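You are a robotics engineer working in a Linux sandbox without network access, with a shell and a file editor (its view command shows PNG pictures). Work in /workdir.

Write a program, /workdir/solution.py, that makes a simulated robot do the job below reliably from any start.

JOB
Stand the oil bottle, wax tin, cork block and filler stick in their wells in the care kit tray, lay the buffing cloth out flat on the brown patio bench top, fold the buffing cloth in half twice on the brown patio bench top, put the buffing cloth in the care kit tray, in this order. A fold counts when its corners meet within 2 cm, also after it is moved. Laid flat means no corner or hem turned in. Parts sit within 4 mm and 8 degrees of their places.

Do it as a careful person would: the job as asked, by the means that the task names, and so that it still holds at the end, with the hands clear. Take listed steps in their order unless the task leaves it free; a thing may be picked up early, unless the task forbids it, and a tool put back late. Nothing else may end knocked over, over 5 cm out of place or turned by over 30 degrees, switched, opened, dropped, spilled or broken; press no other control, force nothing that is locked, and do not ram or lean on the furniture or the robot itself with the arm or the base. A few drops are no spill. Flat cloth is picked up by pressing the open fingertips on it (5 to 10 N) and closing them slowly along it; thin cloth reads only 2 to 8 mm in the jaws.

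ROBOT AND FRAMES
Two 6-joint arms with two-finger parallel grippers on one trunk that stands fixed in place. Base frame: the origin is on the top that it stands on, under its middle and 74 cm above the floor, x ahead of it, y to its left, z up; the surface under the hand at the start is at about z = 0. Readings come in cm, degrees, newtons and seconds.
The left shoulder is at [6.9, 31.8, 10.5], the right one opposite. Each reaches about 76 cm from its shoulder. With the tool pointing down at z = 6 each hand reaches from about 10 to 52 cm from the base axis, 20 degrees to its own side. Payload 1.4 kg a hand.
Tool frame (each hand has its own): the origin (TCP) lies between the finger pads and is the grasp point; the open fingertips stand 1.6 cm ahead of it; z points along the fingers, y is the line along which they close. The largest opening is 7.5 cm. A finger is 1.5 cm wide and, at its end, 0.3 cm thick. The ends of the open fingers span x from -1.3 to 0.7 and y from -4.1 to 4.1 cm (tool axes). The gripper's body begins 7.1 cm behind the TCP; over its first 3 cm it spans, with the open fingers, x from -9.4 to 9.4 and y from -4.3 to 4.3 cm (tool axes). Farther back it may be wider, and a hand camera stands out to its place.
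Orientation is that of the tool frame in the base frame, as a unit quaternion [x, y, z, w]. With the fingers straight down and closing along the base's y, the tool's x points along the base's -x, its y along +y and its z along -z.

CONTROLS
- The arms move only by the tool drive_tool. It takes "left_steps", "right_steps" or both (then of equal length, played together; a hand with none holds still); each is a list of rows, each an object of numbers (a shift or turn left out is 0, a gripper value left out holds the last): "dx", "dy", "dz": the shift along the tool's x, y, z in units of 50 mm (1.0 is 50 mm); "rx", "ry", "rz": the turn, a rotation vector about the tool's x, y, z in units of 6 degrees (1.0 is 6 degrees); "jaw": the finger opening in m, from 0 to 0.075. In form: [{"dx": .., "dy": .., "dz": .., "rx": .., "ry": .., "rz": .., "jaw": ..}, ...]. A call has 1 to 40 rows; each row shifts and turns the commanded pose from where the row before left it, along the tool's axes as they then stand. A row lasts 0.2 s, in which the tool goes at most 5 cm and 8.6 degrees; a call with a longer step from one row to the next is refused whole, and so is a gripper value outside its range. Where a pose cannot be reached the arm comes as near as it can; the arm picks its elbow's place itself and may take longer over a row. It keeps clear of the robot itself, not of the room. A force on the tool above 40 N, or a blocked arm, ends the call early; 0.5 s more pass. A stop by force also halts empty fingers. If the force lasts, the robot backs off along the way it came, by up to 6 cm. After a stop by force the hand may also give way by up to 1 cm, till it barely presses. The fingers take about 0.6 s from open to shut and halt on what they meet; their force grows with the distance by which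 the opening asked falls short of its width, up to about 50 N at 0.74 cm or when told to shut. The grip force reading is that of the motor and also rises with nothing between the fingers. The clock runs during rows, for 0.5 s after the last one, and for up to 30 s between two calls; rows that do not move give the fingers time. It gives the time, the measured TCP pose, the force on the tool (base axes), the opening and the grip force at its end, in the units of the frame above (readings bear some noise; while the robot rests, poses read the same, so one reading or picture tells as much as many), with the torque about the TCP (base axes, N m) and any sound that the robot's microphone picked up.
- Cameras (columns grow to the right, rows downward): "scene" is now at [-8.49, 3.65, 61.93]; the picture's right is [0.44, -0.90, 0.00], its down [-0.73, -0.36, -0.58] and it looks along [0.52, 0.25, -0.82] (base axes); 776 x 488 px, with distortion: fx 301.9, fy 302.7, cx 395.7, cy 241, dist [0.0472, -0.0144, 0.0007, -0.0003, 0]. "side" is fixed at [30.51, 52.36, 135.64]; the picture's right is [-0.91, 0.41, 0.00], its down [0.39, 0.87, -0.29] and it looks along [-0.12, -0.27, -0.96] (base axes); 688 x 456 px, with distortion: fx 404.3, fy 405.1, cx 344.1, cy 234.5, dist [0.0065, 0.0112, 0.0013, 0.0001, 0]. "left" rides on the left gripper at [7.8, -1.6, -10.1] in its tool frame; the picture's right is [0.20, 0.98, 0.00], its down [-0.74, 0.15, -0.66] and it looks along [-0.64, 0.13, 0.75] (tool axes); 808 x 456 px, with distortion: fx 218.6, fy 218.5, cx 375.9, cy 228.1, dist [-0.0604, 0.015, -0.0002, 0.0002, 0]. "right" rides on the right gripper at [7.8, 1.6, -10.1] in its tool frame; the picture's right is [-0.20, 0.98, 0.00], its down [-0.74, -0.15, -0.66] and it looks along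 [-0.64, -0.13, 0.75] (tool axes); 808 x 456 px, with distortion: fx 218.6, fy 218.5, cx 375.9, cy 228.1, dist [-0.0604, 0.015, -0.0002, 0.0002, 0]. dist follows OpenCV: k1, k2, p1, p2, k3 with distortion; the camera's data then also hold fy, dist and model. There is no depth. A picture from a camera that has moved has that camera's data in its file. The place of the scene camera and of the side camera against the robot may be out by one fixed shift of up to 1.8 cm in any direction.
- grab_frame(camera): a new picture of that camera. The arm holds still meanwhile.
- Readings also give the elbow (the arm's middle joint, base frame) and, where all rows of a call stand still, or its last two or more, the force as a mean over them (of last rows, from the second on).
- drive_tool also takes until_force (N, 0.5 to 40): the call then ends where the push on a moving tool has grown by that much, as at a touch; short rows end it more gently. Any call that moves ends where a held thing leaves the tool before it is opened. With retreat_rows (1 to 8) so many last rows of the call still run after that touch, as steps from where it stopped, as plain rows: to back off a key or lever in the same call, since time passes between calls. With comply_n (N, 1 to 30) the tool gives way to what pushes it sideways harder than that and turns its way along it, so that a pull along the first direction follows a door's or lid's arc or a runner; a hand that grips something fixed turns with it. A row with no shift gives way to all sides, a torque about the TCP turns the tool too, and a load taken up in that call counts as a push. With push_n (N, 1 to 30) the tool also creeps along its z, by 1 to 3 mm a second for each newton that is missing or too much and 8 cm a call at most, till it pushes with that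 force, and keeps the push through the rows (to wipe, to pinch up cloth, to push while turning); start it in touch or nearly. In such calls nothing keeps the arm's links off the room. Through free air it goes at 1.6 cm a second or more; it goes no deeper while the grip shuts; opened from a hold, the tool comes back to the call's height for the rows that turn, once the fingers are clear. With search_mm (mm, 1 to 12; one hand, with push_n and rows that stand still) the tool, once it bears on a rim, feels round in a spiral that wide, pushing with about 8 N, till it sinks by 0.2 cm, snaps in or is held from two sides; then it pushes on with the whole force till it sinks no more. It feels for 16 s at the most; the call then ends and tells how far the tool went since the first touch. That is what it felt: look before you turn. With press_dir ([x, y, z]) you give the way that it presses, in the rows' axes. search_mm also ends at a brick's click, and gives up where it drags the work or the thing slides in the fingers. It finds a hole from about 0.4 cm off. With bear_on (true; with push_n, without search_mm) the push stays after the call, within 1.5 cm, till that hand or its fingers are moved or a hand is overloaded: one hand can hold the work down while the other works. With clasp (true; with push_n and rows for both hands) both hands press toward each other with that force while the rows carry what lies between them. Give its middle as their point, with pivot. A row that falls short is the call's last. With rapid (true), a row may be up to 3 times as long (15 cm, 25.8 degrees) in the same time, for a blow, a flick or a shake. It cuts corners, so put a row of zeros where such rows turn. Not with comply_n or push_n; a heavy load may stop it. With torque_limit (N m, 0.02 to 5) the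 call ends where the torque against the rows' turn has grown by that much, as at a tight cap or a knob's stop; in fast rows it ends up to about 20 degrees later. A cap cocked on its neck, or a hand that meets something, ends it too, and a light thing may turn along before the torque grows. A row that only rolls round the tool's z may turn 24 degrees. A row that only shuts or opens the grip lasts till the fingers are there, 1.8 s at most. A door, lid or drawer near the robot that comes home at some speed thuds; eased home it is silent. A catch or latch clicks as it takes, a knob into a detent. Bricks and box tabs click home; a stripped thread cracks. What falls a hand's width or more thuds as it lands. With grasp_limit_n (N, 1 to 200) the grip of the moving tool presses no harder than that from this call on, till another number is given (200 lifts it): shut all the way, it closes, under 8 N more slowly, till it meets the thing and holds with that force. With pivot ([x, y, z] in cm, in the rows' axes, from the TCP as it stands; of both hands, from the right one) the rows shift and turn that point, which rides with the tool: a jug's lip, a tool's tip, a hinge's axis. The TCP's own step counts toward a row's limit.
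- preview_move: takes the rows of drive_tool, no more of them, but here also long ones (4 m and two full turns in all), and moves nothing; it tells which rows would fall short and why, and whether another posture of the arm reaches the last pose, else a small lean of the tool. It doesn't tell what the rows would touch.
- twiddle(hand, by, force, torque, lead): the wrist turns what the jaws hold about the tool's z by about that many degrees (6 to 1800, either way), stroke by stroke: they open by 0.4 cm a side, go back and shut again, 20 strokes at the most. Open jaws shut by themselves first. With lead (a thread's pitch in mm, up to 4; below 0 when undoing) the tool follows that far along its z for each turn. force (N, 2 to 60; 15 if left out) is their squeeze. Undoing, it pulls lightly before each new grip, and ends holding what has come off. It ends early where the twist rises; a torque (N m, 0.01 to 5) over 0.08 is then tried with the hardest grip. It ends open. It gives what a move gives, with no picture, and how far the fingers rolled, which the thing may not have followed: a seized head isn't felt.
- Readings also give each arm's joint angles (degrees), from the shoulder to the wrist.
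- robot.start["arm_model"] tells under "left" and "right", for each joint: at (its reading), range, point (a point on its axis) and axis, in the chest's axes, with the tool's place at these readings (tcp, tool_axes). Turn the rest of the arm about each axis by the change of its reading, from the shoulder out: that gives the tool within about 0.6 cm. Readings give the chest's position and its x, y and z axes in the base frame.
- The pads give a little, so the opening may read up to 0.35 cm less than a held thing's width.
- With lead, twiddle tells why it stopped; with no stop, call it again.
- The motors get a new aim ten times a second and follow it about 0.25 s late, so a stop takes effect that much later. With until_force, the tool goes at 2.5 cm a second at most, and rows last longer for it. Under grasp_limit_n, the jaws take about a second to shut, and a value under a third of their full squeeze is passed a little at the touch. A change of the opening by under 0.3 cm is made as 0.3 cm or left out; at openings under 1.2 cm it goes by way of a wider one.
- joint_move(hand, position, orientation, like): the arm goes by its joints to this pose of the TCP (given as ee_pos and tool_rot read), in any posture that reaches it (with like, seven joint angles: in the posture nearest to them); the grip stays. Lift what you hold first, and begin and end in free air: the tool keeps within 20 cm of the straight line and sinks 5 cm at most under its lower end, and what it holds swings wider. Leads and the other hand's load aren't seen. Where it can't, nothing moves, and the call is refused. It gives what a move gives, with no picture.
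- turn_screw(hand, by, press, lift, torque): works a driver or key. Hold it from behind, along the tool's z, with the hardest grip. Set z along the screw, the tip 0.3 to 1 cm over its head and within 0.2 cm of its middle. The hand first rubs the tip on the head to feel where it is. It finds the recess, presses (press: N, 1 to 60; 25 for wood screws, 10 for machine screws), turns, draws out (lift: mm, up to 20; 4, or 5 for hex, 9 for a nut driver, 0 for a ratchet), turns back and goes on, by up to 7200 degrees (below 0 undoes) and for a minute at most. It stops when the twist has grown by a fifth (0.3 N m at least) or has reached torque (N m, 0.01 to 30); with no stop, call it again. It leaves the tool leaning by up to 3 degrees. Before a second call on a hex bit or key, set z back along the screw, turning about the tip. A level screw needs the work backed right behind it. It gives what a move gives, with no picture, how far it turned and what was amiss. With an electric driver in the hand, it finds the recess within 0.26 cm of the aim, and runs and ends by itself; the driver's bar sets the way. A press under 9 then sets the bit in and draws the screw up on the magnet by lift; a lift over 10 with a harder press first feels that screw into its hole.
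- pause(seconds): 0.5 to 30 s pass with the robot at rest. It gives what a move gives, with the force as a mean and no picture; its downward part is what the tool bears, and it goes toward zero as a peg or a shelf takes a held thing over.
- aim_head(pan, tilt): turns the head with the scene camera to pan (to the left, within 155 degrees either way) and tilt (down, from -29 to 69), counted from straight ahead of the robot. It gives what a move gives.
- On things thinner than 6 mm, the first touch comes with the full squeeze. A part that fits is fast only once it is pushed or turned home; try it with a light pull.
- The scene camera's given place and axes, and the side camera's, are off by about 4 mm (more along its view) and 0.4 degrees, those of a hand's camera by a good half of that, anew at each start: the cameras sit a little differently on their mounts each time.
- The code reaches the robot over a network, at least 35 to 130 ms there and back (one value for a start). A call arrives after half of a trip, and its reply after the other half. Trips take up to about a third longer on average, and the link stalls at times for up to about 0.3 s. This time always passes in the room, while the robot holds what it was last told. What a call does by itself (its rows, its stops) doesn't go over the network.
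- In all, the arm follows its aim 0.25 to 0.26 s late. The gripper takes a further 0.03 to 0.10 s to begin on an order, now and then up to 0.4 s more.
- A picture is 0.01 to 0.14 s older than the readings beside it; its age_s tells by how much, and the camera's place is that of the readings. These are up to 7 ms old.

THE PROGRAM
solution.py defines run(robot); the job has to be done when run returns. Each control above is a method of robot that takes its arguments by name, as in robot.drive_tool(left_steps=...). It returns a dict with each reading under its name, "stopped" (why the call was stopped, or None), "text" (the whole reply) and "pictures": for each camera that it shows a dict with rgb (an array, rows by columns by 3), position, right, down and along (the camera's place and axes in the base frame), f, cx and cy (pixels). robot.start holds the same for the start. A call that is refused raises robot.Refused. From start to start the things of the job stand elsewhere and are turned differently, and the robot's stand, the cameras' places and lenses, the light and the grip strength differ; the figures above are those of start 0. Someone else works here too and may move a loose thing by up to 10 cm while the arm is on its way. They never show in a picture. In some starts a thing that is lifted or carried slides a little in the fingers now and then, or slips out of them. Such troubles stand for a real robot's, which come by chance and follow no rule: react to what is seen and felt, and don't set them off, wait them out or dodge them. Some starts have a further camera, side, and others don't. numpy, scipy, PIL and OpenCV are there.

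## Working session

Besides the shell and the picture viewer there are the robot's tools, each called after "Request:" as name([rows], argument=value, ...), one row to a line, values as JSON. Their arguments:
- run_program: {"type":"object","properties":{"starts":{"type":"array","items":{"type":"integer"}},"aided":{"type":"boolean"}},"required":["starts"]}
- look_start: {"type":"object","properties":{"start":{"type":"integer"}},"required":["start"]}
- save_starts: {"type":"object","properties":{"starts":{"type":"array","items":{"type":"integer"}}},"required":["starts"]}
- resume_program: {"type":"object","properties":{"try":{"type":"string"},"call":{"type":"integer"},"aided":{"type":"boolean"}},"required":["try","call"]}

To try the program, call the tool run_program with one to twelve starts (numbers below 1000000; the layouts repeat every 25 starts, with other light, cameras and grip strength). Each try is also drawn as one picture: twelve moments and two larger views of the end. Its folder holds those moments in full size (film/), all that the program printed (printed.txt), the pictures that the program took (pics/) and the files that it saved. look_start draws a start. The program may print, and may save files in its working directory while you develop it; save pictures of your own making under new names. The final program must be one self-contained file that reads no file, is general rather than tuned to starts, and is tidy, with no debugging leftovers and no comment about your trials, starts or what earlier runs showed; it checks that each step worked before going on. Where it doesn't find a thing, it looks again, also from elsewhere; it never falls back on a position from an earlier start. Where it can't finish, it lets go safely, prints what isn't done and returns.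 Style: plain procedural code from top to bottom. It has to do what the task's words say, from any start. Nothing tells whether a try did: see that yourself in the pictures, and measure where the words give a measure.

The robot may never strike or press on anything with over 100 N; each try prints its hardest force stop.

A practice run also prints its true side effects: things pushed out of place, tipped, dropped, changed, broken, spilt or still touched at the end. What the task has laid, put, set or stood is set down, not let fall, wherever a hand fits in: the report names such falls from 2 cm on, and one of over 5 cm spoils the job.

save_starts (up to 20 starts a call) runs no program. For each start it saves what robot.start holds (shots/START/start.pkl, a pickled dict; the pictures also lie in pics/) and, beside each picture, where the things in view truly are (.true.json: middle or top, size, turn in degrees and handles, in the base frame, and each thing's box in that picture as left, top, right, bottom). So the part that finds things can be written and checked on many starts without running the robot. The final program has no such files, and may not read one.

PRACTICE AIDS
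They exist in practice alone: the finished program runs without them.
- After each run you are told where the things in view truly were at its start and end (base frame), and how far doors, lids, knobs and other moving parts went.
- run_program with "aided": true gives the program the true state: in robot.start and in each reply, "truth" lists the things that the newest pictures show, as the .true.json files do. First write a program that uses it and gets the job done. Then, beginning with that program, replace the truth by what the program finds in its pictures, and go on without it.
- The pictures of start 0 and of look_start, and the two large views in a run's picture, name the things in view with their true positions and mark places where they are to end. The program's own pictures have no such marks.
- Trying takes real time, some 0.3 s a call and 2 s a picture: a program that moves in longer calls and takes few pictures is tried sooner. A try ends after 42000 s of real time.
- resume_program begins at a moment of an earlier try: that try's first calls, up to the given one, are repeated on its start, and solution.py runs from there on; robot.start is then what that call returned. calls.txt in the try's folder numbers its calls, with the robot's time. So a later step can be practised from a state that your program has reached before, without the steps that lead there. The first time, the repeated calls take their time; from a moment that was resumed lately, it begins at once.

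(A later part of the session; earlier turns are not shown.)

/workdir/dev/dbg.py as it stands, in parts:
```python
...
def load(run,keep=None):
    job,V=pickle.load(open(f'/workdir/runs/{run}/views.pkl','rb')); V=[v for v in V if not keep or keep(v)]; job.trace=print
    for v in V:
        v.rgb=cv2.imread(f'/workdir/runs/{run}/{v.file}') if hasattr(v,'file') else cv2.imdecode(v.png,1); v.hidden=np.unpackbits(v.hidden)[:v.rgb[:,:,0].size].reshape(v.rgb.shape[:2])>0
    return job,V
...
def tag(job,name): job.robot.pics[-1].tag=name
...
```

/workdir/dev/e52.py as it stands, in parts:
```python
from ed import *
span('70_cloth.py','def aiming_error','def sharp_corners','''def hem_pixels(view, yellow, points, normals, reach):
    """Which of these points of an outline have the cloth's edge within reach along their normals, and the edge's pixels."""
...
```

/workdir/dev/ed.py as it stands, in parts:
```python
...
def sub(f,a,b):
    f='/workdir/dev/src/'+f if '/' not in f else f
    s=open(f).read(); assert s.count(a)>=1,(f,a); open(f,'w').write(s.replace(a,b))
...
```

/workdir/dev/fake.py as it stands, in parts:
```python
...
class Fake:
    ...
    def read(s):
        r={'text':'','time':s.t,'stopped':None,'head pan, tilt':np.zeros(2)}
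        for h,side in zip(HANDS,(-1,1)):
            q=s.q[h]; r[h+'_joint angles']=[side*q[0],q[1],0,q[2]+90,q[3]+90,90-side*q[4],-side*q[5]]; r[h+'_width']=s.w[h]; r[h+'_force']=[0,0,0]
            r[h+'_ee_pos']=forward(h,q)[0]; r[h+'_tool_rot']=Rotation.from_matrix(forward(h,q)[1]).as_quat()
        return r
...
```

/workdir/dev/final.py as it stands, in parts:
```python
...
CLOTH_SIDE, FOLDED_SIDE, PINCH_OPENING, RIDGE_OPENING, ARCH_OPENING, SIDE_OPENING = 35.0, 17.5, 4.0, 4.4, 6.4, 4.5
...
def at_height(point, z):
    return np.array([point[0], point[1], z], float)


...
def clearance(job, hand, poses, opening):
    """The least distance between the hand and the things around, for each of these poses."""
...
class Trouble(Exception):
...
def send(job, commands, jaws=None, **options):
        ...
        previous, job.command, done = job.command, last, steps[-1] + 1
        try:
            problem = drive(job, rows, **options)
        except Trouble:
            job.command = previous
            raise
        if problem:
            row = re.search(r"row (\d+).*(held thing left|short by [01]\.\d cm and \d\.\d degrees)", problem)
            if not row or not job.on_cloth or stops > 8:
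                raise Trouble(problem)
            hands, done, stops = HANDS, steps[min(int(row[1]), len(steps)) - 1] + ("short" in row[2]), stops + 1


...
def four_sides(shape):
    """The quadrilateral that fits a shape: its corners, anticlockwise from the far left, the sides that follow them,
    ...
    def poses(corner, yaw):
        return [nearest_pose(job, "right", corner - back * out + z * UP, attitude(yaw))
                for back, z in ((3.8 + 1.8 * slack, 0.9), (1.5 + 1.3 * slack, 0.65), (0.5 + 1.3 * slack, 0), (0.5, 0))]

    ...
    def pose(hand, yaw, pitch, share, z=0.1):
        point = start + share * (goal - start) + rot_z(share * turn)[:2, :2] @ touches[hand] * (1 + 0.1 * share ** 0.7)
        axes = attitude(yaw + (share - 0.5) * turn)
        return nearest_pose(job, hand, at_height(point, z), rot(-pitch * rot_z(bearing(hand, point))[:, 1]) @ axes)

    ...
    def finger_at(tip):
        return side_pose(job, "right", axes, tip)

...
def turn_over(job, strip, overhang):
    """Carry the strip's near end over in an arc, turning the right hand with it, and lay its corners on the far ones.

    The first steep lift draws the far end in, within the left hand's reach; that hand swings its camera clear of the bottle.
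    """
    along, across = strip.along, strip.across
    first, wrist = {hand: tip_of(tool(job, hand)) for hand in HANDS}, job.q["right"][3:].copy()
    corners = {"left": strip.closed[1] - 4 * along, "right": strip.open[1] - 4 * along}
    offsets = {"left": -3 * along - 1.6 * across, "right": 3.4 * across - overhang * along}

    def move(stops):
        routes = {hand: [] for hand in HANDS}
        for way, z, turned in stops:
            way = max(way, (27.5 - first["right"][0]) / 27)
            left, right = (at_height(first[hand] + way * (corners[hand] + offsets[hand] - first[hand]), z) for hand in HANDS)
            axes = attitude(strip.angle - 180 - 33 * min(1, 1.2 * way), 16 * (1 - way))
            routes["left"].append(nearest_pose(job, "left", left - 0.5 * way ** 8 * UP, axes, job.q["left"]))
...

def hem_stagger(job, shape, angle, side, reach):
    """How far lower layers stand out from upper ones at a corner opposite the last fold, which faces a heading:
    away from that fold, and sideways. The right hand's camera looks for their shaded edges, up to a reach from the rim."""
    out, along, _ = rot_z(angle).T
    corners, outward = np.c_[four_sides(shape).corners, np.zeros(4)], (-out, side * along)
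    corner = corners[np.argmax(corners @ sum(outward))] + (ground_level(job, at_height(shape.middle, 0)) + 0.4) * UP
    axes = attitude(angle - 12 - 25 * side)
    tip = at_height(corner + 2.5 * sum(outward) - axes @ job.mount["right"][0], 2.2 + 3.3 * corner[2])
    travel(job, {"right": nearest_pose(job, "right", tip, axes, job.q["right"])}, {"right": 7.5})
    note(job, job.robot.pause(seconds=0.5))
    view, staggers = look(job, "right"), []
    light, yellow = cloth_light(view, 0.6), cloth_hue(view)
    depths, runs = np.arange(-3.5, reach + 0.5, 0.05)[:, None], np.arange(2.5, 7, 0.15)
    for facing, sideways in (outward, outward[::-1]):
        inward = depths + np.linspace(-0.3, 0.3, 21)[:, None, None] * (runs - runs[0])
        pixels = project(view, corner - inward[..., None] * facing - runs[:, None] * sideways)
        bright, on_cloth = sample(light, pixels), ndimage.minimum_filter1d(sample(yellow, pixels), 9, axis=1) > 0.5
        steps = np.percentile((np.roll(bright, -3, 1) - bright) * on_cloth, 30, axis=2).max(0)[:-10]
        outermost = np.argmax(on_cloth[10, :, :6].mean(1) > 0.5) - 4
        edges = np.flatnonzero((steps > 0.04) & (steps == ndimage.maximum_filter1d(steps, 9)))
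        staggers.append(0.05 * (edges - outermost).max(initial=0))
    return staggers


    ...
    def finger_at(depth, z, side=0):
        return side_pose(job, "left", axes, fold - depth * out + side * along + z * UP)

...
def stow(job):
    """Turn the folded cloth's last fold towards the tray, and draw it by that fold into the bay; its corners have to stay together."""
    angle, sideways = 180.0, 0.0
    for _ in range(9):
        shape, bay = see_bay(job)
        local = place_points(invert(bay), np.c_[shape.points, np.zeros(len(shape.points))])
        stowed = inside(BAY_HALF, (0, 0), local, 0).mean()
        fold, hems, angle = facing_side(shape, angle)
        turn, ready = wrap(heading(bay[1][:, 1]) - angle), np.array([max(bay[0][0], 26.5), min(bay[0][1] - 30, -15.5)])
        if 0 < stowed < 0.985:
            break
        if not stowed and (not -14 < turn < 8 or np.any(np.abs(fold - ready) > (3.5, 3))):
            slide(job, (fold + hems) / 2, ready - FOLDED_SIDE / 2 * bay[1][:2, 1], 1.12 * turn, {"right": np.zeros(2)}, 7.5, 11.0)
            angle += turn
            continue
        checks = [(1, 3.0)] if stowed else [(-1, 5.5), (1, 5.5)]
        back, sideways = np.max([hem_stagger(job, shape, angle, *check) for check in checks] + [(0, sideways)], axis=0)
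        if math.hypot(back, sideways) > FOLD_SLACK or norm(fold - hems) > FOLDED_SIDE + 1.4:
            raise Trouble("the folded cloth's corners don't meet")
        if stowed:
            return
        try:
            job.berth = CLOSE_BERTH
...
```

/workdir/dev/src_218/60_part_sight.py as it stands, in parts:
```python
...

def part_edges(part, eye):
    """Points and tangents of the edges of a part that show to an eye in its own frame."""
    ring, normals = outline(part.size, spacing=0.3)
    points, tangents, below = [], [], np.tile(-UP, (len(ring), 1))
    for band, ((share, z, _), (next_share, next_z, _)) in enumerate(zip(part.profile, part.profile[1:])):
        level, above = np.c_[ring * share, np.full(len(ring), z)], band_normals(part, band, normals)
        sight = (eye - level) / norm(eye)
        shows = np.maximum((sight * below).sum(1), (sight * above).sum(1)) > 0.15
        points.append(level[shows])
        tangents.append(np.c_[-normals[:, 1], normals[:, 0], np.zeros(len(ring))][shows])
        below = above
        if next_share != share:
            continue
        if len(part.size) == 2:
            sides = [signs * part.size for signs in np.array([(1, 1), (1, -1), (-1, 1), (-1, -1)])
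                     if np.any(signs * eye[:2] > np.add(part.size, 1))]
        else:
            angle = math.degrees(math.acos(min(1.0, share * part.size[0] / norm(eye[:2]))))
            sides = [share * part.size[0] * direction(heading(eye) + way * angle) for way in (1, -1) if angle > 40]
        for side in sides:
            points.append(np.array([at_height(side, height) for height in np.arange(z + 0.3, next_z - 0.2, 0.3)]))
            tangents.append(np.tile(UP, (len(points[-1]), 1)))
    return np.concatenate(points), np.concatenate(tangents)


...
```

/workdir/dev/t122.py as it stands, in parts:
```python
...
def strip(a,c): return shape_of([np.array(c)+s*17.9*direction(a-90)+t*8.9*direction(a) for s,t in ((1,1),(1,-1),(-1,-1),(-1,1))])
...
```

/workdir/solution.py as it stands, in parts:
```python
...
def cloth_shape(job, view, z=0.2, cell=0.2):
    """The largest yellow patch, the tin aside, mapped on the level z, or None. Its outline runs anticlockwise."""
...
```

View /workdir/dev/m1.png

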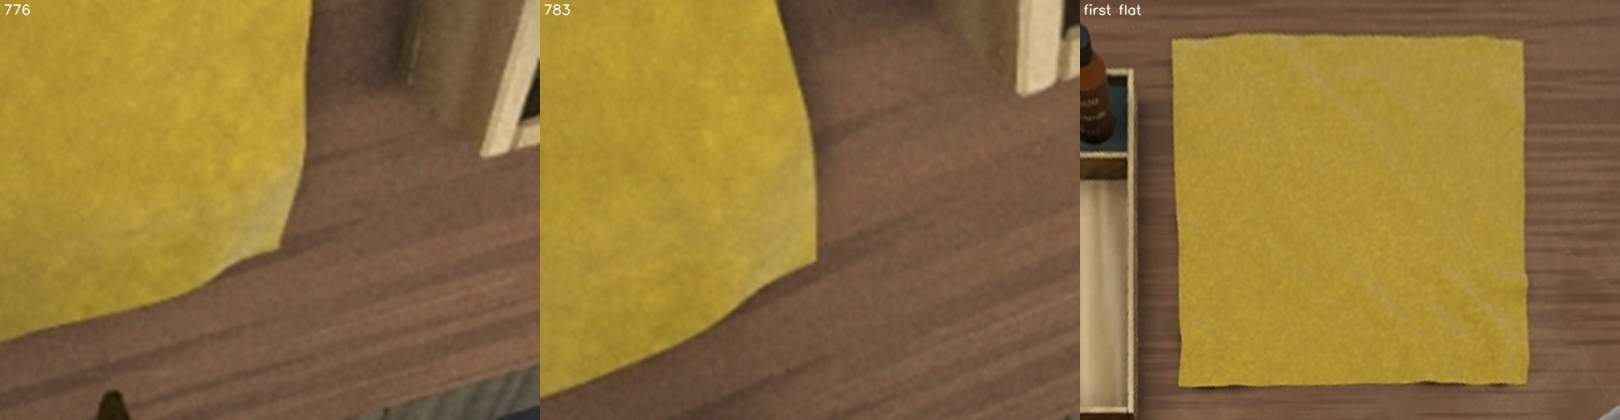

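```bash
cd /workdir/dev; python3 - <<'E'
from ed import *
sub('80_stow.py','''            angle += turn
''','''            # The cloth follows the fingers' turn only in part.
            angle += 0.7 * turn
''')
sub('80_stow.py','''        if 0 < stowed < 0.985:
''','''        if stowed and (stowed < 0.985 or rolled_under(shape)):
''')
sub('80_stow.py','''def hem_stagger(''','''def rolled_under(shape):
    """Whether a side or a corner of the folded cloth's square is missing."""
    quad = four_sides(shape)
    return quad.sides.min() < FOLDED_SIDE - 2 or quad.gaps.max() > 2.3


def hem_stagger(''')
sub('78_flip.py','-3 * along - 1.6 * across','-3 * along - 1.2 * across')
E
python3 build.py lint; python3 t144.py 2>&1 | tail -22; diff -r src src_218; awk 'length>140 {print FILENAME": "FNR": "$0}' src/*.py; grep -n -i "trial\|earlier\|start [0-9]\|debug\|trace\|hook" final.py
```

```text
part_edges shadows above
pick shadows hover
hem_pixels shadows inside
cloth_reach shadows inside
sharp_corners shadows outline
stretches shadows outline
lines 2564 longest 149 over 140 8
(32.5, 12) over gap,clL,clR [8.8 2.2 0.3] at [ 47. -11.   7.] [ 52. -24.   2.] tilt [43. 70.]
(32.5, 12) take gap,clL,clR [-0.6  0.8  3.6] at [ 28. -17.   2.] [ 24. -25.   0.] tilt [62. 30.]
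(32.5, 12) in gap,clL,clR [15.1  1.6 13.9] at [25. 18.  2.] [ 17. -59.  23.] tilt [60. 30.]
(32.5, 12) park gap,clL,clR [46.1  3.2 13.9] at [25. 21.  9.] [ 17. -59.  23.] tilt [34. 30.]
(27.5, 12) in gap,clL,clR [15.   1.1  1.8] at [22. -5. -1.] [ 21. -36.   4.] tilt [80. 63.]
(27.5, 12) fold gap,clL,clR [4.5 2.5 3.2] at [33. -5. -2.] [ 22. -37.   7.] tilt [58. 33.]
(27.5, 12) turn gap,clL,clR [ 6.8 -1.9  1.9] at [ 53. -15.  -5.] [ 27. -30.  -1.] tilt [38. 30.]
(27.5, 12) open gap,clL,clR [-2.6 -4.  -0.1] at [ 28. -19.  -7.] [ 30. -29.   1.] tilt [43. 66.]
(27.5, 12) closed gap,clL,clR [-0.2  2.3  0.9] at [ 24. -10.  -2.] [ 25. -24.   2.] tilt [36. 66.]
(27.5, 12) over gap,clL,clR [8.8 3.  0.3] at [ 26. -10.  -1.] [ 52. -24.   2.] tilt [43. 70.]
(27.5, 12) take gap,clL,clR [-0.7  0.8  3.3] at [ 24. -22.   2.] [ 22. -25.   0.] tilt [62. 30.]
(27.5, 12) in gap,clL,clR [13.7  0.5 13.9] at [20. 18.  2.] [ 17. -59.  23.] tilt [60. 30.]
(27.5, 12) park gap,clL,clR [46.3  2.3 13.9] at [21. 21.  9.] [ 17. -59.  23.] tilt [37. 30.]
(32.5, 22) in gap,clL,clR [15.5  3.1  1.8] at [21. -2. -1.] [ 22. -31.   0.] tilt [85. 69.]
(32.5, 22) fold gap,clL,clR [10.6  2.5  2.4] at [37. -2. -2.] [ 22. -34.   6.] tilt [62. 41.]
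(32.5, 22) turn gap,clL,clR [ 6.4 -1.5  1.9] at [ 53. -15.  -5.] [ 28. -29.  -1.] tilt [34. 30.]
(32.5, 22) open gap,clL,clR [-2.6 -4.  -0.1] at [ 28. -19.  -7.] [ 30. -29.   1.] tilt [39. 66.]
(32.5, 22) closed gap,clL,clR [-0.2  2.3  0.9] at [ 24. -10.  -2.] [ 25. -24.   2.] tilt [36. 66.]
(32.5, 22) over gap,clL,clR [8.8 3.  0.3] at [ 26. -10.  -1.] [ 52. -24.   2.] tilt [38. 70.]
(32.5, 22) take gap,clL,clR [-0.7  0.8  3.5] at [ 28. -14.   2.] [ 24. -22.   0.] tilt [62. 30.]
(32.5, 22) in gap,clL,clR [16.7  1.6 13.9] at [25. 28.  2.] [ 17. -59.  23.] tilt [60. 30.]
(32.5, 22) park gap,clL,clR [47.7  3.5 13.9] at [25. 31.  9.] [ 17. -59.  23.] tilt [34. 30.]
diff -r src/78_flip.py src_218/78_flip.py
167c167
<     offsets = {"left": -3 * along - 1.2 * across, "right": 3.4 * across - overhang * along}
---
>     offsets = {"left": -3 * along - 1.6 * across, "right": 3.4 * across - overhang * along}
diff -r src/80_stow.py src_218/80_stow.py
14,19d13
< def rolled_under(shape):
<     """Whether a side or a corner of the folded cloth's square is missing."""
<     quad = four_sides(shape)
<     return quad.sides.min() < FOLDED_SIDE - 2 or quad.gaps.max() > 2.3
< 
< 
99c93
<         if stowed and (stowed < 0.985 or rolled_under(shape)):
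---
>         if 0 < stowed < 0.985:
103,104c97
<             # The cloth follows the fingers' turn only in part.
<             angle += 0.7 * turn
---
>             angle += turn
src/62_parts.py: 67:                     cost=cost + goal_cost + side + 1.5 * tried, hand=hand, span=2 * part.size[-1 - side], place=place, spin=spin, pitch=pitch,
src/64_stand.py: 56:     job.trace("held", np.array([fit[2] for fit in fits]), place_points(invert(frame), pose[0]) - grip[0], rotvec(frame[1].T @ pose[1] @ grip[1].T))
src/64_stand.py: 224:             job.trace("plan", part.name, plan.goal[0], plan.hand, round(plan.cost, 1), plan.pitch, plan.spin, plan.span, plan.place[0], plan.place[1][:, 2])
src/72_pinch.py: 12:     return next((poses[0] for _, poses in sorted(options, key=lambda option: option[0]) if clearance(job, hand, poses, 5).min() > 1.5), None)
src/74_flatten.py: 80:             merit = min(length, CLOTH_SIDE) - 1.2 * max(0, lag - 2) - 2.5 * max(0, bow - 0.9 - 0.04 * length) + 5 * (at_corner and length > 31)
src/74_flatten.py: 116:     job.trace("apart", round(hands_apart(job), 1), [(round(wrap(yaw_of(plan.spots[h]) - plan.yaw)), round(yaw_of(spots[h]))) for h in HANDS])
src/74_flatten.py: 169:         follow(job, {hand: [must_reach(job, hand, nearest_pose(job, hand, tip_of(pose) + at_height(extra * ways[hand], 0.1), pose[1], job.q[hand]))]
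src/78_flip.py: 25:     closed, open_ = ([corners[np.argmax(corners @ (end + side))] - 0.25 * (end + side) for end in (-along, along)] for side in (across, -across))
src/78_flip.py: 46:     follow(job, {hand: [must_reach(job, hand, side_pose(job, hand, axes, tip + share * shift, SIDE_OPENING * (1 - share))) for share in shares]},
src/78_flip.py: 142:         follow(job, joint_paths(job, {"left": [nudge(spot(corner, opening), (*(3.5 * UP - 3 * strip.across), 0, 0, 0))]}), {"left": opening})
src/80_stow.py: 66:     glide(job, {"left": [finger_at(depth, -0.5, side) for depth, side in ((-1.8, -4), (-0.5, 1), (1, -4), (2.2, 1), (2.7, -3), (2.7, 0.3))]}, 0.8)
2052:    A corner or hem that is tucked under is made to trail over the bench's edge, which hooks it out.
```

```bash
cd /workdir/dev; cat src/50_looking.py | head -60; sed -n 80,122p src/72_pinch.py; grep -n "above" src/60_part_sight.py src/30_tray.py src/62_parts.py; grep -n "hover" src/64_stand.py
```

```text
# --------------------------------------------------------------------------- looking and calibrating


def look(job, camera):
    """A new picture, with its camera's pose corrected by the calibration."""
    view = make_view(job.robot.grab_frame(camera=camera)["pictures"][camera])
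    if camera in HANDS:
        q = inverse(camera, compose(view.given, invert(job.mount[camera])))
        view.q = job.q[camera] = job.q[camera] if q is None else q
        view.pose = camera_pose(job, camera, view.q)
        hide_hand(view, job.mount[camera], width(job, camera))
    else:
        view.pose = view.given[0] + job.scene_error[:3], view.given[1] @ rot(job.scene_error[3:])
    return view


def look_towards(job, point):
    """A picture of the scene camera with the head turned to a point."""
    offset = at_height(point, 0) - job.head
    aim = np.array([heading(offset), min(65.0, math.degrees(math.atan2(-offset[2], norm(offset[:2]))))])
    if norm(aim - job.reading["head pan, tilt"]) > 4:
        note(job, job.robot.aim_head(pan=float(aim[0]), tilt=float(aim[1])))
    return look(job, "scene")


def calibrate_scene(job, view):
    """Correct the scene camera's pose by a view of it that has been fitted to the tray."""
    job.scene_error = np.r_[view.pose[0] - view.given[0], rotvec(view.given[1].T @ view.pose[1])]


def calibrate_arm(job, hand, match=None):
    """Fit the arm's errors to all its camera's sightings of the tray, this match being the newest."""
    if match:
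        keep = slice(None, None, 1 + len(match.points) // 70)
        lens = SimpleNamespace(focal=match.view.focal, centre=match.view.centre, dist=match.view.dist)
        job.sightings[hand].append((lens, match.view.q, place_points(job.tray, match.points[keep]),
                                    match.pixels[keep], match.across[keep]))
    home = np.array([0.0, 26.0, -16.0, -10.0, 0.0, 0.0])

    def misfit(errors):
        drift = true_pose(job, hand, home, errors)[0] - forward(hand, home)[0]
        return np.concatenate([errors / ERROR_SPREAD, drift / job.drift_spread] + [
            ((project(lens, points, camera_pose(job, hand, q, errors)) - pixels) * across).sum(1) / 1.2
            for lens, q, points, pixels, across in job.sightings[hand]])

    job.errors[hand] = least_squares(misfit, job.errors[hand], loss="soft_l1", f_scale=2, max_nfev=12).x
    return true_pose(job, hand, home)[0] - forward(hand, home)[0]


def sight_tray(job, hand):
    """Take a picture with a hand's camera and, if it shows the tray well, learn from it."""
    view = look(job, hand)
    expected = view.pose
    if not job.sightings[hand]:
        aim_at_rack(view, job.tray, 45, range(-9, 10, 3))
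    match = fit_to_tray(view, job.tray)
    if match and len(match.points) > 150:
        calibrate_arm(job, hand, match)
    else:
        view.pose, match = expected, None

def let_go(job, hands, opening=PINCH_OPENING, rise=6.0):
    """Open the fingers and lift them off the cloth."""
    set_jaws(job, {hand: [opening] for hand in hands})
    carry(job, {hand: [tip_of(tool(job, hand)) + rise * UP] for hand in hands}, step=2)


def stroke(job, spots, shifts, jaws=None, force=3.0, rise=6.0):
    """Press the fingertips lightly on the cloth at these poses and slide them along the bench."""
    paths = {}
    for hand, pose in spots.items():
        poses = [pose] + [nearest_pose(job, hand, tip_of(pose) + at_height(share * shifts[hand], 0.1), pose[1], job.q[hand])
                          for share in np.linspace(0.2, 1, 5)]
        last = np.argmin(np.r_[clearance(job, hand, poses[1:], PINCH_OPENING + 0.5), 0] > 0.9)
        paths[hand] = [must_reach(job, hand, poses[min(k, last)]) for k in range(1, 6)]
    follow(job, paths, jaws, dict.fromkeys(paths, [force] * 5))
    carry(job, {hand: [tip_of(tool(job, hand)) + rise * UP] for hand in spots}, step=2)


def hover(job, shape, spots, opening):
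    """Take the hands over poses on the cloth, and let their cameras correct their aim by its shape, if that is given."""
    travel(job, {hand: above(pose, 4) for hand, pose in spots.items()}, dict.fromkeys(spots, opening))
    if shape:
        note(job, job.robot.pause(seconds=0.5))
        for hand in spots:
            aim_by_cloth(job, hand, shape)


def take(job, shape, spots, aim=True):
    """Pinch the cloth at these poses; a hand that comes up empty tries again a little further in."""
    job.failed_spots += [tip_of(pose)[:2] for pose in spots.values()]
    hover(job, shape if aim else None, spots, PINCH_OPENING)
    for attempt in range(1, 4):
        pinch(job, spots)
        spots = {hand: (pose[0] + at_height(0.6 * unit(shape.middle - tip_of(pose)[:2]), 0), pose[1])
                 for hand, pose in spots.items() if not holds_cloth(job, hand)}
        if not spots:
            return
        let_go(job, spots, PINCH_OPENING + 0.4 * attempt, 3.5)
    raise Trouble("the fingers don't get hold of the cloth")


def landing_pose(job, hand, point, yaw):
src/60_part_sight.py:27:        level, above = np.c_[ring * share, np.full(len(ring), z)], band_normals(part, band, normals)
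src/60_part_sight.py:29:        shows = np.maximum((sight * below).sum(1), (sight * above).sum(1)) > 0.15
src/60_part_sight.py:32:        below = above
src/62_parts.py:13:def above(pose, height):
20:    hover = backed_off(grip_pose(part, plan.place, plan.spin, plan.pitch), plan.way_out)
21:    travel(job, {hand: backed_off(hover, 1)}, {hand: opening})
22:    come_to(job, {hand: hover})
25:    job.trace("hover", round(agreement, 2), place[0] - plan.place[0])
```

```bash
cd /workdir/dev; cp final.py /tmp/before.py; sed -n 64,70p src/62_parts.py; sed -n 14,34p src/64_stand.py; python3 - <<'E'
from ed import *
import re
sub('72_pinch.py','''    return next((poses[0] for _, poses in sorted(options, key=lambda option: option[0]) if clearance(job, hand, poses, 5).min() > 1.5), None)''',
'''    return next((poses[0] for _, poses in sorted(options, key=lambda option: option[0])
                 if clearance(job, hand, poses, 5).min() > 1.5), None)''')
sub('74_flatten.py','''            merit = min(length, CLOTH_SIDE) - 1.2 * max(0, lag - 2) - 2.5 * max(0, bow - 0.9 - 0.04 * length) + 5 * (at_corner and length > 31)''',
'''            merit = (min(length, CLOTH_SIDE) - 1.2 * max(0, lag - 2) - 2.5 * max(0, bow - 0.9 - 0.04 * length)
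                     + 5 * (at_corner and length > 31))''')
sub('74_flatten.py','''at_height(extra * ways[hand], 0.1), pose[1], job.q[hand]))]''','''at_height(extra * ways[hand], 0.1),
                                                               pose[1], job.q[hand]))]''')
sub('78_flip.py','''for end in (-along, along)] for side in (across, -across))''','''for end in (-along, along)]
                     for side in (across, -across))''')
sub('78_flip.py','''SIDE_OPENING * (1 - share))) for share in shares]},''','''SIDE_OPENING * (1 - share)))
                        for share in shares]},''')
sub('78_flip.py',''', 0, 0, 0))]}), {"left": opening})''',''', 0, 0, 0))]}),
               {"left": opening})''')
sub('80_stow.py','''[finger_at(depth, -0.5, side) for depth, side in''','''[finger_at(depth, -0.5, side)
                         for depth, side in''')
sub('62_parts.py','''span=2 * part.size[-1 - side], place=place''','''span=2 * part.size[-1 - side],
                    place=place''')
def rename(f,fn,a,b):
    s=open('src/'+f).read(); i=s.index(f'def {fn}('); j=s.find('\n\n\n',i); j=len(s) if j<0 else j
    parts=s[i:j].split('"""'); parts=[p if k%2 else '\n'.join(l if l.strip().startswith('#') else re.sub(rf'(?<![.\w"]){a}\b',b,l) for l in p.split('\n')) for k,p in enumerate(parts)]
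    open('src/'+f,'w').write(s[:i]+'"""'.join(parts)+s[j:])
rename('60_part_sight.py','part_edges','above','upper'); rename('60_part_sight.py','part_edges','below','lower')
rename('64_stand.py','pick','hover','ready'); rename('70_cloth.py','hem_pixels','inside','on_cloth'); rename('70_cloth.py','cloth_reach','inside','halves')
rename('70_cloth.py','sharp_corners','outline','rim'); rename('70_cloth.py','stretches','outline','rim')
E
python3 build.py lint; python3 - <<'E'
import types
def flat(c): return (c.co_code,c.co_names,tuple(flat(k) if isinstance(k,types.CodeType) else k for k in c.co_consts))
a,b=(compile(open(f).read(),'x','exec') for f in('/tmp/before.py','/workdir/dev/final.py'))
print('same bytecode',flat(a)==flat(b),[x.co_name for x,y in zip(a.co_consts,b.co_consts) if isinstance(x,types.CodeType) and flat(x)!=flat(y)])
E
diff /tmp/before.py final.py | grep '^>'
```

```text
            if goal_spin is not None:
                tried = sum(old.hand == hand and abs(old.pitch - pitch) < 5 for old in job.failed_plans)
                plans.append(SimpleNamespace(
                    cost=cost + goal_cost + side + 1.5 * tried, hand=hand, span=2 * part.size[-1 - side], place=place, spin=spin, pitch=pitch,
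                    goal=goal, goal_axes=grip_pose(part, goal, goal_spin, pitch)[1], way_out=way_out(part, pitch)))
    return min(plans, key=lambda plan: plan.cost, default=None)

def pick(job, part, plan):
    """Look at the part from just above it, grip it and lift it; gives its pose in the tool's frame.

    One that slides far down in the fingers could swing: the plan then is to put it back.
    """
    hand, opening = plan.hand, min(7.5, plan.span + min(GRIP_SLACK, 2 * part.size[-1]))
    hover = backed_off(grip_pose(part, plan.place, plan.spin, plan.pitch), plan.way_out)
    travel(job, {hand: backed_off(hover, 1)}, {hand: opening})
    come_to(job, {hand: hover})
    view = look(job, hand)
    place, agreement = max((refit(job, view, part, plan.place, shift, 0.5, 3) for shift in (0.4, 0.8)), key=lambda fit: fit[1])
    job.trace("hover", round(agreement, 2), place[0] - plan.place[0])
    if agreement < 0.45:
        raise Trouble(f"the {part.name} isn't where it was")
    pose = grip_pose(part, place, plan.spin, plan.pitch)
    come_to(job, {hand: backed_off(pose, 2.0)})
    come_to(job, {hand: pose})
    set_jaws(job, {hand: [plan.span + 0.6, plan.span + 0.6, 0]}, grasp_limit_n=GRIP_FORCE)
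    if abs(width(job, hand) - plan.span) > 0.7:
        raise Trouble(f"the fingers missed the {part.name}")
    grip = compose(invert(tool(job, hand)), (place[0], place[1] @ rot_z(wrap(plan.spin, 90) * (len(part.size) == 2))))
part_edges shadows lower
lines 2572 longest 141 over 140 0
same bytecode True []
>     points, tangents, lower = [], [], np.tile(-UP, (len(ring), 1))
>         level, upper = np.c_[ring * share, np.full(len(ring), z)], band_normals(part, band, normals)
>         shows = np.maximum((sight * lower).sum(1), (sight * upper).sum(1)) > 0.15
>         lower = upper
>                     cost=cost + goal_cost + side + 1.5 * tried, hand=hand, span=2 * part.size[-1 - side],
>                     place=place, spin=spin, pitch=pitch,
>     ready = backed_off(grip_pose(part, plan.place, plan.spin, plan.pitch), plan.way_out)
>     travel(job, {hand: backed_off(ready, 1)}, {hand: opening})
>     come_to(job, {hand: ready})
>     on_cloth = sample(yellow, pixels) > 0.5
>     found = visible(view, pixels).all(1) & on_cloth[:, :2].all(1) & ~on_cloth[:, -2:].any(1)
>     return found, project(view, points + ((on_cloth.mean(1) - 0.5) * 2 * reach)[:, None] * normals)[found]
>     halves = [sample(yellow, project(view, place_points(frame, band * (1, side, 1)))) > 0.5 for side in (1, -1)]
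>     return [8 + 0.1 * np.median(np.cumprod(rows | np.roll(rows, -6, 1) & (np.arange(rows.shape[1]) < 140), 1).sum(1)) for rows in halves]
> def sharp_corners(rim, most=125):
>     ahead, behind = np.roll(rim, -18, 0) - rim, np.roll(rim, 18, 0) - rim
> def stretches(rim, corners, first, way):
>     order = (first + way * np.arange(len(rim) // 2)) % len(rim)
>     points = rim[order] - rim[first]
>     return [(rim[order[end]], bows[end], order[end] in corners) for end in ends if 19 < lengths[end] < CLOTH_SIDE + 3]
>     return next((poses[0] for _, poses in sorted(options, key=lambda option: option[0])
>                  if clearance(job, hand, poses, 5).min() > 1.5), None)
>             merit = (min(length, CLOTH_SIDE) - 1.2 * max(0, lag - 2) - 2.5 * max(0, bow - 0.9 - 0.04 * length)
>                      + 5 * (at_corner and length > 31))
>         follow(job, {hand: [must_reach(job, hand, nearest_pose(job, hand, tip_of(pose) + at_height(extra * ways[hand], 0.1),
>                                                                pose[1], job.q[hand]))]
>     closed, open_ = ([corners[np.argmax(corners @ (end + side))] - 0.25 * (end + side) for end in (-along, along)]
>                      for side in (across, -across))
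>     follow(job, {hand: [must_reach(job, hand, side_pose(job, hand, axes, tip + share * shift, SIDE_OPENING * (1 - share)))
>                         for share in shares]},
>         follow(job, joint_paths(job, {"left": [nudge(spot(corner, opening), (*(3.5 * UP - 3 * strip.across), 0, 0, 0))]}),
>                {"left": opening})
>     glide(job, {"left": [finger_at(depth, -0.5, side)
>                          for depth, side in ((-1.8, -4), (-0.5, 1), (1, -4), (2.2, 1), (2.7, -3), (2.7, 0.3))]}, 0.8)
```

```bash
cd /workdir/dev; python3 - <<'E'
import re
f='src/60_part_sight.py'; s=open(f).read(); i=s.index('def part_edges('); j=s.find('\n\n\n',i); p=s[i:j].split('"""')
p[-1]=re.sub(r'\bupper\b','over',re.sub(r'\blower\b','under',p[-1])); open(f,'w').write(s[:i]+'"""'.join(p)+s[j:])
E
python3 build.py lint final; python3 - <<'E'
import types
def flat(c): return (c.co_code,c.co_names,tuple(flat(k) if isinstance(k,types.CodeType) else k for k in c.co_consts))
a,b=(compile(open(f).read(),'x','exec') for f in('/tmp/before.py','/workdir/solution.py'))
print('same bytecode',flat(a)==flat(b))
E
python3 - <<'E'
import dbg,core
for run in('217_start209','216_start206','217_start217'):
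    job,V=dbg.load(run,lambda v:v.tag.startswith('stow')); print(core.rolled_under(core.cloth_shape(job,V[-1],.8)))
E
cp -r src src_219
```

```text
lines 2572 longest 141 over 140 0
same bytecode True
False
False
False
```

Request:
run_program(starts=[236,237,238,239,240,241,242,243,244,245], aided=false)

```text
start 236: the program ran to its end; ended at 3038 s after 1403 calls; force stops 0; side effects: none; picture: runs/219_start236/film.png
truly, at the start (base frame, cm): worktop oil bottle middle [55.0, 28.2, 5.2], turned 93.0 degrees; wax tin middle [56.5, 5.5, 1.9], turned 107.0 degrees; cork block middle [54.4, 16.1, 1.9], turned -52.0 degrees; filler stick middle [42.1, -14.8, 3.4], turned 15.0 degrees; buffing cloth middle [14.3, 58.5, 2.0], its own corners [[25.8, 61.0, 0.5], [13.6, 63.1, 0.1], [2.3, 62.5, 0.1], [9.6, 49.5, 0.1]], 21% lying open; brown patio bench top top [27.0, -20.0, 0.0], turned -90.0 degrees; care kit tray top [28.6, 12.0, 0.6], turned -90.0 degrees; care kit tray middle [32.5, 12.0, 1.8], turned 90.0 degrees
truly, at the end (base frame, cm): worktop oil bottle middle [44.9, 3.3, 5.8], turned 47.0 degrees; wax tin middle [45.0, 9.6, 2.5], turned 131.0 degrees; cork block middle [44.7, 17.1, 2.5], turned 90.0 degrees; filler stick middle [44.7, 21.9, 4.0], turned 14.0 degrees; buffing cloth middle [28.6, 12.9, 1.1], its own corners [[20.2, 4.5, 1.2], [20.1, 4.6, 0.7], [20.6, 4.4, 2.4], [21.9, 4.3, 0.9]], 26% lying open; brown patio bench top top [27.0, -20.0, 0.0], turned -90.0 degrees; care kit tray top [28.6, 12.0, 0.6], turned -90.0 degrees; care kit carton middle [4.5, -66.0, 5.5], turned 96.0 degrees

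start 237: the program ran to its end; ended at 1327 s after 607 calls; force stops 0; side effects: none; picture: runs/219_start237/film.png
truly, at the start (base frame, cm): worktop oil bottle middle [54.3, 3.3, 5.2], turned -174.0 degrees; wax tin middle [45.8, -11.7, 1.9], turned -175.0 degrees; cork block middle [49.3, 11.5, 1.9], turned -15.0 degrees; filler stick middle [39.9, -10.2, 3.4], turned -111.0 degrees; buffing cloth middle [0.2, 52.2, 2.1], its own corners [[12.3, 54.7, 0.1], [0.3, 57.3, 0.1], [-11.4, 57.5, 0.1], [-6.1, 43.8, 0.2]], 21% lying open; brown patio bench top top [22.0, -20.0, 0.0], turned -90.0 degrees; care kit tray top [23.6, 12.0, 0.6], turned -90.0 degrees; care kit tray middle [27.5, 12.0, 1.8], turned 90.0 degrees
truly, at the end (base frame, cm): worktop oil bottle middle [39.6, 3.1, 5.8], turned 163.0 degrees; wax tin middle [39.7, 9.7, 2.5], turned -105.0 degrees; cork block middle [39.7, 17.0, 2.5], turned 90.0 degrees; filler stick middle [39.8, 21.8, 4.0], turned -85.0 degrees; buffing cloth middle [23.8, 11.8, 1.0], its own corners [[14.8, 4.9, 0.7], [14.0, 5.0, 1.0], [13.6, 5.0, 0.7], [14.9, 4.7, 0.9]], 27% lying open; brown patio bench top top [22.0, -20.0, 0.0], turned -90.0 degrees; care kit tray top [23.5, 12.0, 0.6], turned -90.0 degrees; care kit carton middle [-0.5, -66.0, 5.5], turned 96.0 degrees

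start 238: the program ran to its end; ended at 1893 s after 879 calls; force stops 0; side effects: none; picture: runs/219_start238/film.png
truly, at the start (base frame, cm): worktop oil bottle middle [55.0, 20.6, 5.2], turned 121.0 degrees; wax tin middle [57.1, 2.3, 1.9], turned 141.0 degrees; cork block middle [47.6, -9.1, 1.9], turned 57.0 degrees; filler stick middle [42.6, 36.3, 3.4], turned 29.0 degrees; buffing cloth middle [14.4, 60.8, 2.2], its own corners [[27.1, 65.3, 0.2], [14.0, 65.6, 0.1], [1.5, 63.8, 0.2], [10.2, 53.0, 0.1]], 20% lying open; brown patio bench top top [27.0, -15.0, 0.0], turned -90.0 degrees; care kit tray top [28.6, 17.0, 0.6], turned -90.0 degrees; care kit tray middle [32.5, 17.0, 1.8], turned 90.0 degrees
truly, at the end (base frame, cm): worktop oil bottle middle [44.7, 8.2, 5.8], turned 97.0 degrees; wax tin middle [44.7, 14.8, 2.5], turned -170.0 degrees; cork block middle [44.8, 22.0, 2.5], turned 90.0 degrees; filler stick middle [44.6, 26.9, 4.0], turned 17.0 degrees; buffing cloth middle [28.0, 16.2, 1.1], its own corners [[19.2, 8.3, 0.7], [19.6, 9.3, 2.1], [20.4, 7.3, 2.2], [17.9, 10.2, 1.2]], 27% lying open; brown patio bench top top [27.0, -15.0, 0.0], turned -90.0 degrees; care kit tray top [28.5, 17.0, 0.6], turned -90.0 degrees; care kit carton middle [4.5, -61.0, 5.5], turned 96.0 degrees

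start 239: the program ran to its end; ended at 1155 s after 591 calls; force stops 0; side effects: none; picture: runs/219_start239/film.png
truly, at the start (base frame, cm): worktop oil bottle middle [55.1, 39.3, 5.2], turned -79.0 degrees; wax tin middle [50.0, -11.7, 1.9], turned -146.0 degrees; cork block middle [53.9, 28.9, 1.9], turned 158.0 degrees; filler stick middle [54.1, 21.7, 3.4], turned -180.0 degrees; buffing cloth middle [3.9, 57.7, 2.0], its own corners [[17.3, 60.3, 0.1], [4.2, 62.1, 0.1], [-8.4, 63.5, 0.1], [0.4, 49.6, 0.1]], 21% lying open; brown patio bench top top [27.0, -15.0, 0.0], turned -90.0 degrees; care kit tray top [28.6, 17.0, 0.6], turned -90.0 degrees
truly, at the end (base frame, cm): worktop oil bottle middle [44.6, 8.2, 5.8], turned -126.0 degrees; wax tin middle [44.5, 14.8, 2.5], turned 58.0 degrees; cork block middle [44.6, 22.1, 2.5], turned 90.0 degrees; filler stick middle [44.6, 26.7, 4.0], turned 180.0 degrees; buffing cloth middle [28.5, 18.3, 1.0], its own corners [[21.3, 9.6, 1.8], [20.2, 9.5, 0.7], [20.5, 9.5, 1.2], [20.4, 9.8, 1.3]], 26% lying open; brown patio bench top top [27.0, -15.0, 0.0], turned -90.0 degrees; care kit tray top [28.6, 17.0, 0.6], turned -90.0 degrees; care kit carton middle [4.5, -61.0, 5.5], turned 96.0 degrees

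start 240: the program ran to its end; ended at 1702 s after 793 calls; force stops 0; side effects: none; picture: runs/219_start240/film.png
truly, at the start (base frame, cm): worktop oil bottle middle [53.3, 17.5, 5.2], turned 167.0 degrees; wax tin middle [60.2, 29.5, 1.9], turned -121.0 degrees; cork block middle [54.7, -10.0, 1.9], turned 130.0 degrees; filler stick middle [46.7, -6.7, 3.4], turned -79.0 degrees; buffing cloth middle [8.0, 64.9, 1.9], its own corners [[20.4, 67.6, 0.6], [8.2, 70.4, 0.1], [-4.0, 70.7, 0.1], [2.9, 55.6, 0.1]], 23% lying open; brown patio bench top top [27.0, -15.0, 0.0], turned -90.0 degrees; care kit tray top [28.6, 17.0, 0.6], turned -90.0 degrees; care kit tray middle [32.5, 17.0, 1.8], turned 90.0 degrees
truly, at the end (base frame, cm): worktop oil bottle middle [44.5, 8.3, 5.8], turned 143.0 degrees; wax tin middle [44.5, 14.9, 2.5], turned -169.0 degrees; cork block middle [44.6, 22.1, 2.5], turned -90.0 degrees; filler stick middle [44.8, 26.8, 4.0], turned -67.0 degrees; buffing cloth middle [28.9, 16.3, 1.0], its own corners [[20.1, 8.8, 0.7], [20.5, 8.3, 1.7], [19.9, 8.2, 0.9], [20.2, 8.9, 0.9]], 26% lying open; brown patio bench top top [27.0, -15.0, 0.0], turned -90.0 degrees; care kit tray top [28.5, 17.0, 0.6], turned -90.0 degrees; care kit carton middle [4.5, -61.0, 5.5], turned 96.0 degrees

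start 241: the program ran to its end; ended at 1769 s after 828 calls; force stops 0; side effects: none; picture: runs/219_start241/film.png
truly, at the start (base frame, cm): worktop oil bottle middle [56.7, 10.5, 5.2], turned -87.0 degrees; wax tin middle [54.4, -0.2, 1.9], turned -94.0 degrees; cork block middle [39.0, 37.7, 1.9], turned 78.0 degrees; filler stick middle [52.5, 29.7, 3.4], turned -128.0 degrees; buffing cloth middle [7.5, 63.5, 2.1], its own corners [[19.2, 67.2, 0.1], [7.0, 69.5, 0.1], [-3.2, 69.6, 0.3], [3.3, 54.6, 0.2]], 23% lying open; brown patio bench top top [27.0, -15.0, 0.0], turned -90.0 degrees; care kit tray top [28.6, 17.0, 0.6], turned -90.0 degrees; care kit tray middle [32.5, 17.0, 1.8], turned 90.0 degrees
truly, at the end (base frame, cm): worktop oil bottle middle [44.8, 8.2, 5.8], turned -111.0 degrees; wax tin middle [44.7, 14.7, 2.5], turned 75.0 degrees; cork block middle [44.7, 22.1, 2.5], turned 91.0 degrees; filler stick middle [44.6, 26.7, 4.0], turned -125.0 degrees; buffing cloth middle [28.5, 16.4, 1.0], its own corners [[19.6, 8.8, 0.7], [19.2, 9.2, 1.5], [18.9, 8.7, 0.8], [19.4, 9.0, 0.8]], 26% lying open; brown patio bench top top [27.0, -15.0, 0.0], turned -90.0 degrees; care kit tray top [28.5, 17.0, 0.6], turned -90.0 degrees; care kit carton middle [4.5, -61.0, 5.5], turned 96.0 degrees

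start 242: the program ran to its end; ended at 1403 s after 655 calls; force stops 0; side effects: none; picture: runs/219_start242/film.png
truly, at the start (base frame, cm): worktop oil bottle middle [53.0, 7.0, 5.2], turned 17.0 degrees; wax tin middle [49.4, -9.6, 1.9], turned -6.0 degrees; cork block middle [55.1, 34.9, 1.9], turned -23.0 degrees; filler stick middle [55.4, 12.6, 3.4], turned -171.0 degrees; buffing cloth middle [13.7, 58.0, 1.8], its own corners [[26.6, 61.2, 0.2], [13.4, 62.3, 0.1], [-0.1, 62.5, 0.1], [9.2, 49.5, 0.1]], 25% lying open; brown patio bench top top [27.0, -15.0, 0.0], turned -90.0 degrees; care kit tray top [28.6, 17.0, 0.6], turned -90.0 degrees; care kit tray middle [32.5, 17.0, 1.8], turned 90.0 degrees
truly, at the end (base frame, cm): worktop oil bottle middle [44.6, 8.1, 5.8], turned -8.0 degrees; wax tin middle [44.5, 14.7, 2.5], turned 125.0 degrees; cork block middle [44.6, 22.0, 2.5], turned -90.0 degrees; filler stick middle [44.7, 26.9, 4.0], turned -160.0 degrees; buffing cloth middle [28.2, 18.3, 1.0], its own corners [[20.1, 9.8, 1.4], [19.3, 10.4, 0.7], [19.2, 10.3, 1.0], [20.3, 9.5, 1.2]], 25% lying open; brown patio bench top top [27.0, -15.0, 0.0], turned -90.0 degrees; care kit tray top [28.5, 17.0, 0.6], turned -90.0 degrees; care kit carton middle [4.5, -61.0, 5.5], turned 96.0 degrees

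start 243: the program ran to its end; ended at 962 s after 490 calls; force stops 0; side effects: none; picture: runs/219_start243/film.png
truly, at the start (base frame, cm): worktop oil bottle middle [46.6, 41.5, 5.2], turned -126.0 degrees; wax tin middle [55.8, -4.1, 1.9], turned 173.0 degrees; cork block middle [55.3, 19.3, 1.9], turned 88.0 degrees; filler stick middle [54.3, 26.3, 3.4], turned -56.0 degrees; buffing cloth middle [11.4, 66.7, 2.1], its own corners [[24.1, 68.9, 0.2], [11.5, 72.3, 0.1], [2.1, 74.6, 0.1], [5.4, 58.4, 0.1]], 21% lying open; brown patio bench top top [27.0, -10.0, 0.0], turned -90.0 degrees; care kit tray top [28.6, 22.0, 0.6], turned -90.0 degrees; care kit tray middle [32.5, 22.0, 1.8], turned 90.0 degrees; care kit carton middle [4.5, -56.0, 5.5], turned 96.0 degrees
truly, at the end (base frame, cm): worktop oil bottle middle [44.6, 13.3, 5.8], turned 174.0 degrees; wax tin middle [44.7, 19.6, 2.5], turned -54.0 degrees; cork block middle [44.7, 27.1, 2.5], turned 90.0 degrees; filler stick middle [44.7, 31.8, 4.0], turned -44.0 degrees; buffing cloth middle [28.6, 22.5, 1.0], its own corners [[19.9, 14.2, 1.2], [19.9, 14.7, 1.0], [19.7, 14.6, 0.7], [20.2, 14.4, 1.3]], 26% lying open; brown patio bench top top [27.0, -10.0, 0.0], turned -90.0 degrees; care kit tray top [28.6, 22.0, 0.6], turned -90.0 degrees; care kit carton middle [4.5, -56.0, 5.5], turned 96.0 degrees; care kit tray middle [32.5, 22.0, 1.8], turned 90.0 degrees; unit leg carton middle [-10.5, -90.0, 8.0], turned 82.0 degrees

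start 244: the program ran to its end; ended at 1301 s after 590 calls; force stops 0; side effects: none; picture: runs/219_start244/film.png
truly, at the start (base frame, cm): worktop oil bottle middle [45.1, 33.7, 5.2], turned -167.0 degrees; wax tin middle [54.1, -2.0, 1.9], turned 5.0 degrees; cork block middle [53.9, 11.1, 1.9], turned -116.0 degrees; filler stick middle [56.9, 19.7, 3.4], turned -114.0 degrees; buffing cloth middle [7.1, 63.3, 2.0], its own corners [[18.7, 68.1, 0.2], [5.1, 68.9, 0.1], [-4.9, 68.3, 0.1], [2.0, 54.2, 0.1]], 22% lying open; brown patio bench top top [27.0, -15.0, 0.0], turned -90.0 degrees; care kit tray top [28.6, 17.0, 0.6], turned -90.0 degrees; care kit tray middle [32.5, 17.0, 1.8], turned 90.0 degrees
truly, at the end (base frame, cm): worktop oil bottle middle [44.6, 8.3, 5.8], turned 76.0 degrees; wax tin middle [44.7, 14.7, 2.5], turned 112.0 degrees; cork block middle [44.7, 22.1, 2.5], turned -89.0 degrees; filler stick middle [44.7, 26.8, 4.0], turned -115.0 degrees; buffing cloth middle [28.2, 16.7, 1.0], its own corners [[19.2, 8.9, 1.0], [19.4, 9.0, 0.9], [19.4, 9.1, 0.7], [19.6, 8.8, 1.2]], 26% lying open; brown patio bench top top [27.0, -15.0, 0.0], turned -90.0 degrees; care kit tray top [28.5, 17.0, 0.6], turned -90.0 degrees; care kit carton middle [4.5, -61.0, 5.5], turned 96.0 degrees

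start 245: the program ran to its end; ended at 1041 s after 521 calls; force stops 0; side effects: none; picture: runs/219_start245/film.png
truly, at the start (base frame, cm): worktop oil bottle middle [54.9, 27.0, 5.2], turned 121.0 degrees; wax tin middle [54.9, 17.5, 1.9], turned 81.0 degrees; cork block middle [48.0, -3.4, 1.9], turned -108.0 degrees; filler stick middle [48.5, 38.5, 3.4], turned -23.0 degrees; buffing cloth middle [6.5, 66.5, 2.2], its own corners [[18.7, 67.6, 0.4], [6.1, 70.8, 0.1], [-6.8, 70.0, 0.1], [5.2, 55.6, 0.1]], 20% lying open; brown patio bench top top [27.0, -10.0, 0.0], turned -90.0 degrees; care kit tray top [28.6, 22.0, 0.6], turned -90.0 degrees; care kit tray middle [32.5, 22.0, 1.8], turned 90.0 degrees; care kit carton middle [4.5, -56.0, 5.5], turned 96.0 degrees
truly, at the end (base frame, cm): worktop oil bottle middle [44.7, 13.3, 5.8], turned 86.0 degrees; wax tin middle [44.7, 20.0, 2.5], turned 69.0 degrees; cork block middle [44.6, 27.0, 2.5], turned -90.0 degrees; filler stick middle [44.6, 31.9, 4.0], turned -82.0 degrees; buffing cloth middle [28.6, 22.0, 1.0], its own corners [[19.7, 14.3, 0.8], [19.6, 13.9, 0.9], [20.2, 14.0, 1.1], [19.7, 14.4, 0.7]], 26% lying open; brown patio bench top top [27.0, -10.0, 0.0], turned -90.0 degrees; care kit tray top [28.6, 22.0, 0.6], turned -90.0 degrees; care kit carton middle [4.5, -56.0, 5.5], turned 96.0 degrees; care kit tray middle [32.5, 22.0, 1.8], turned 90.0 degrees; unit leg carton middle [-10.5, -90.0, 8.0], turned 82.0 degrees
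```

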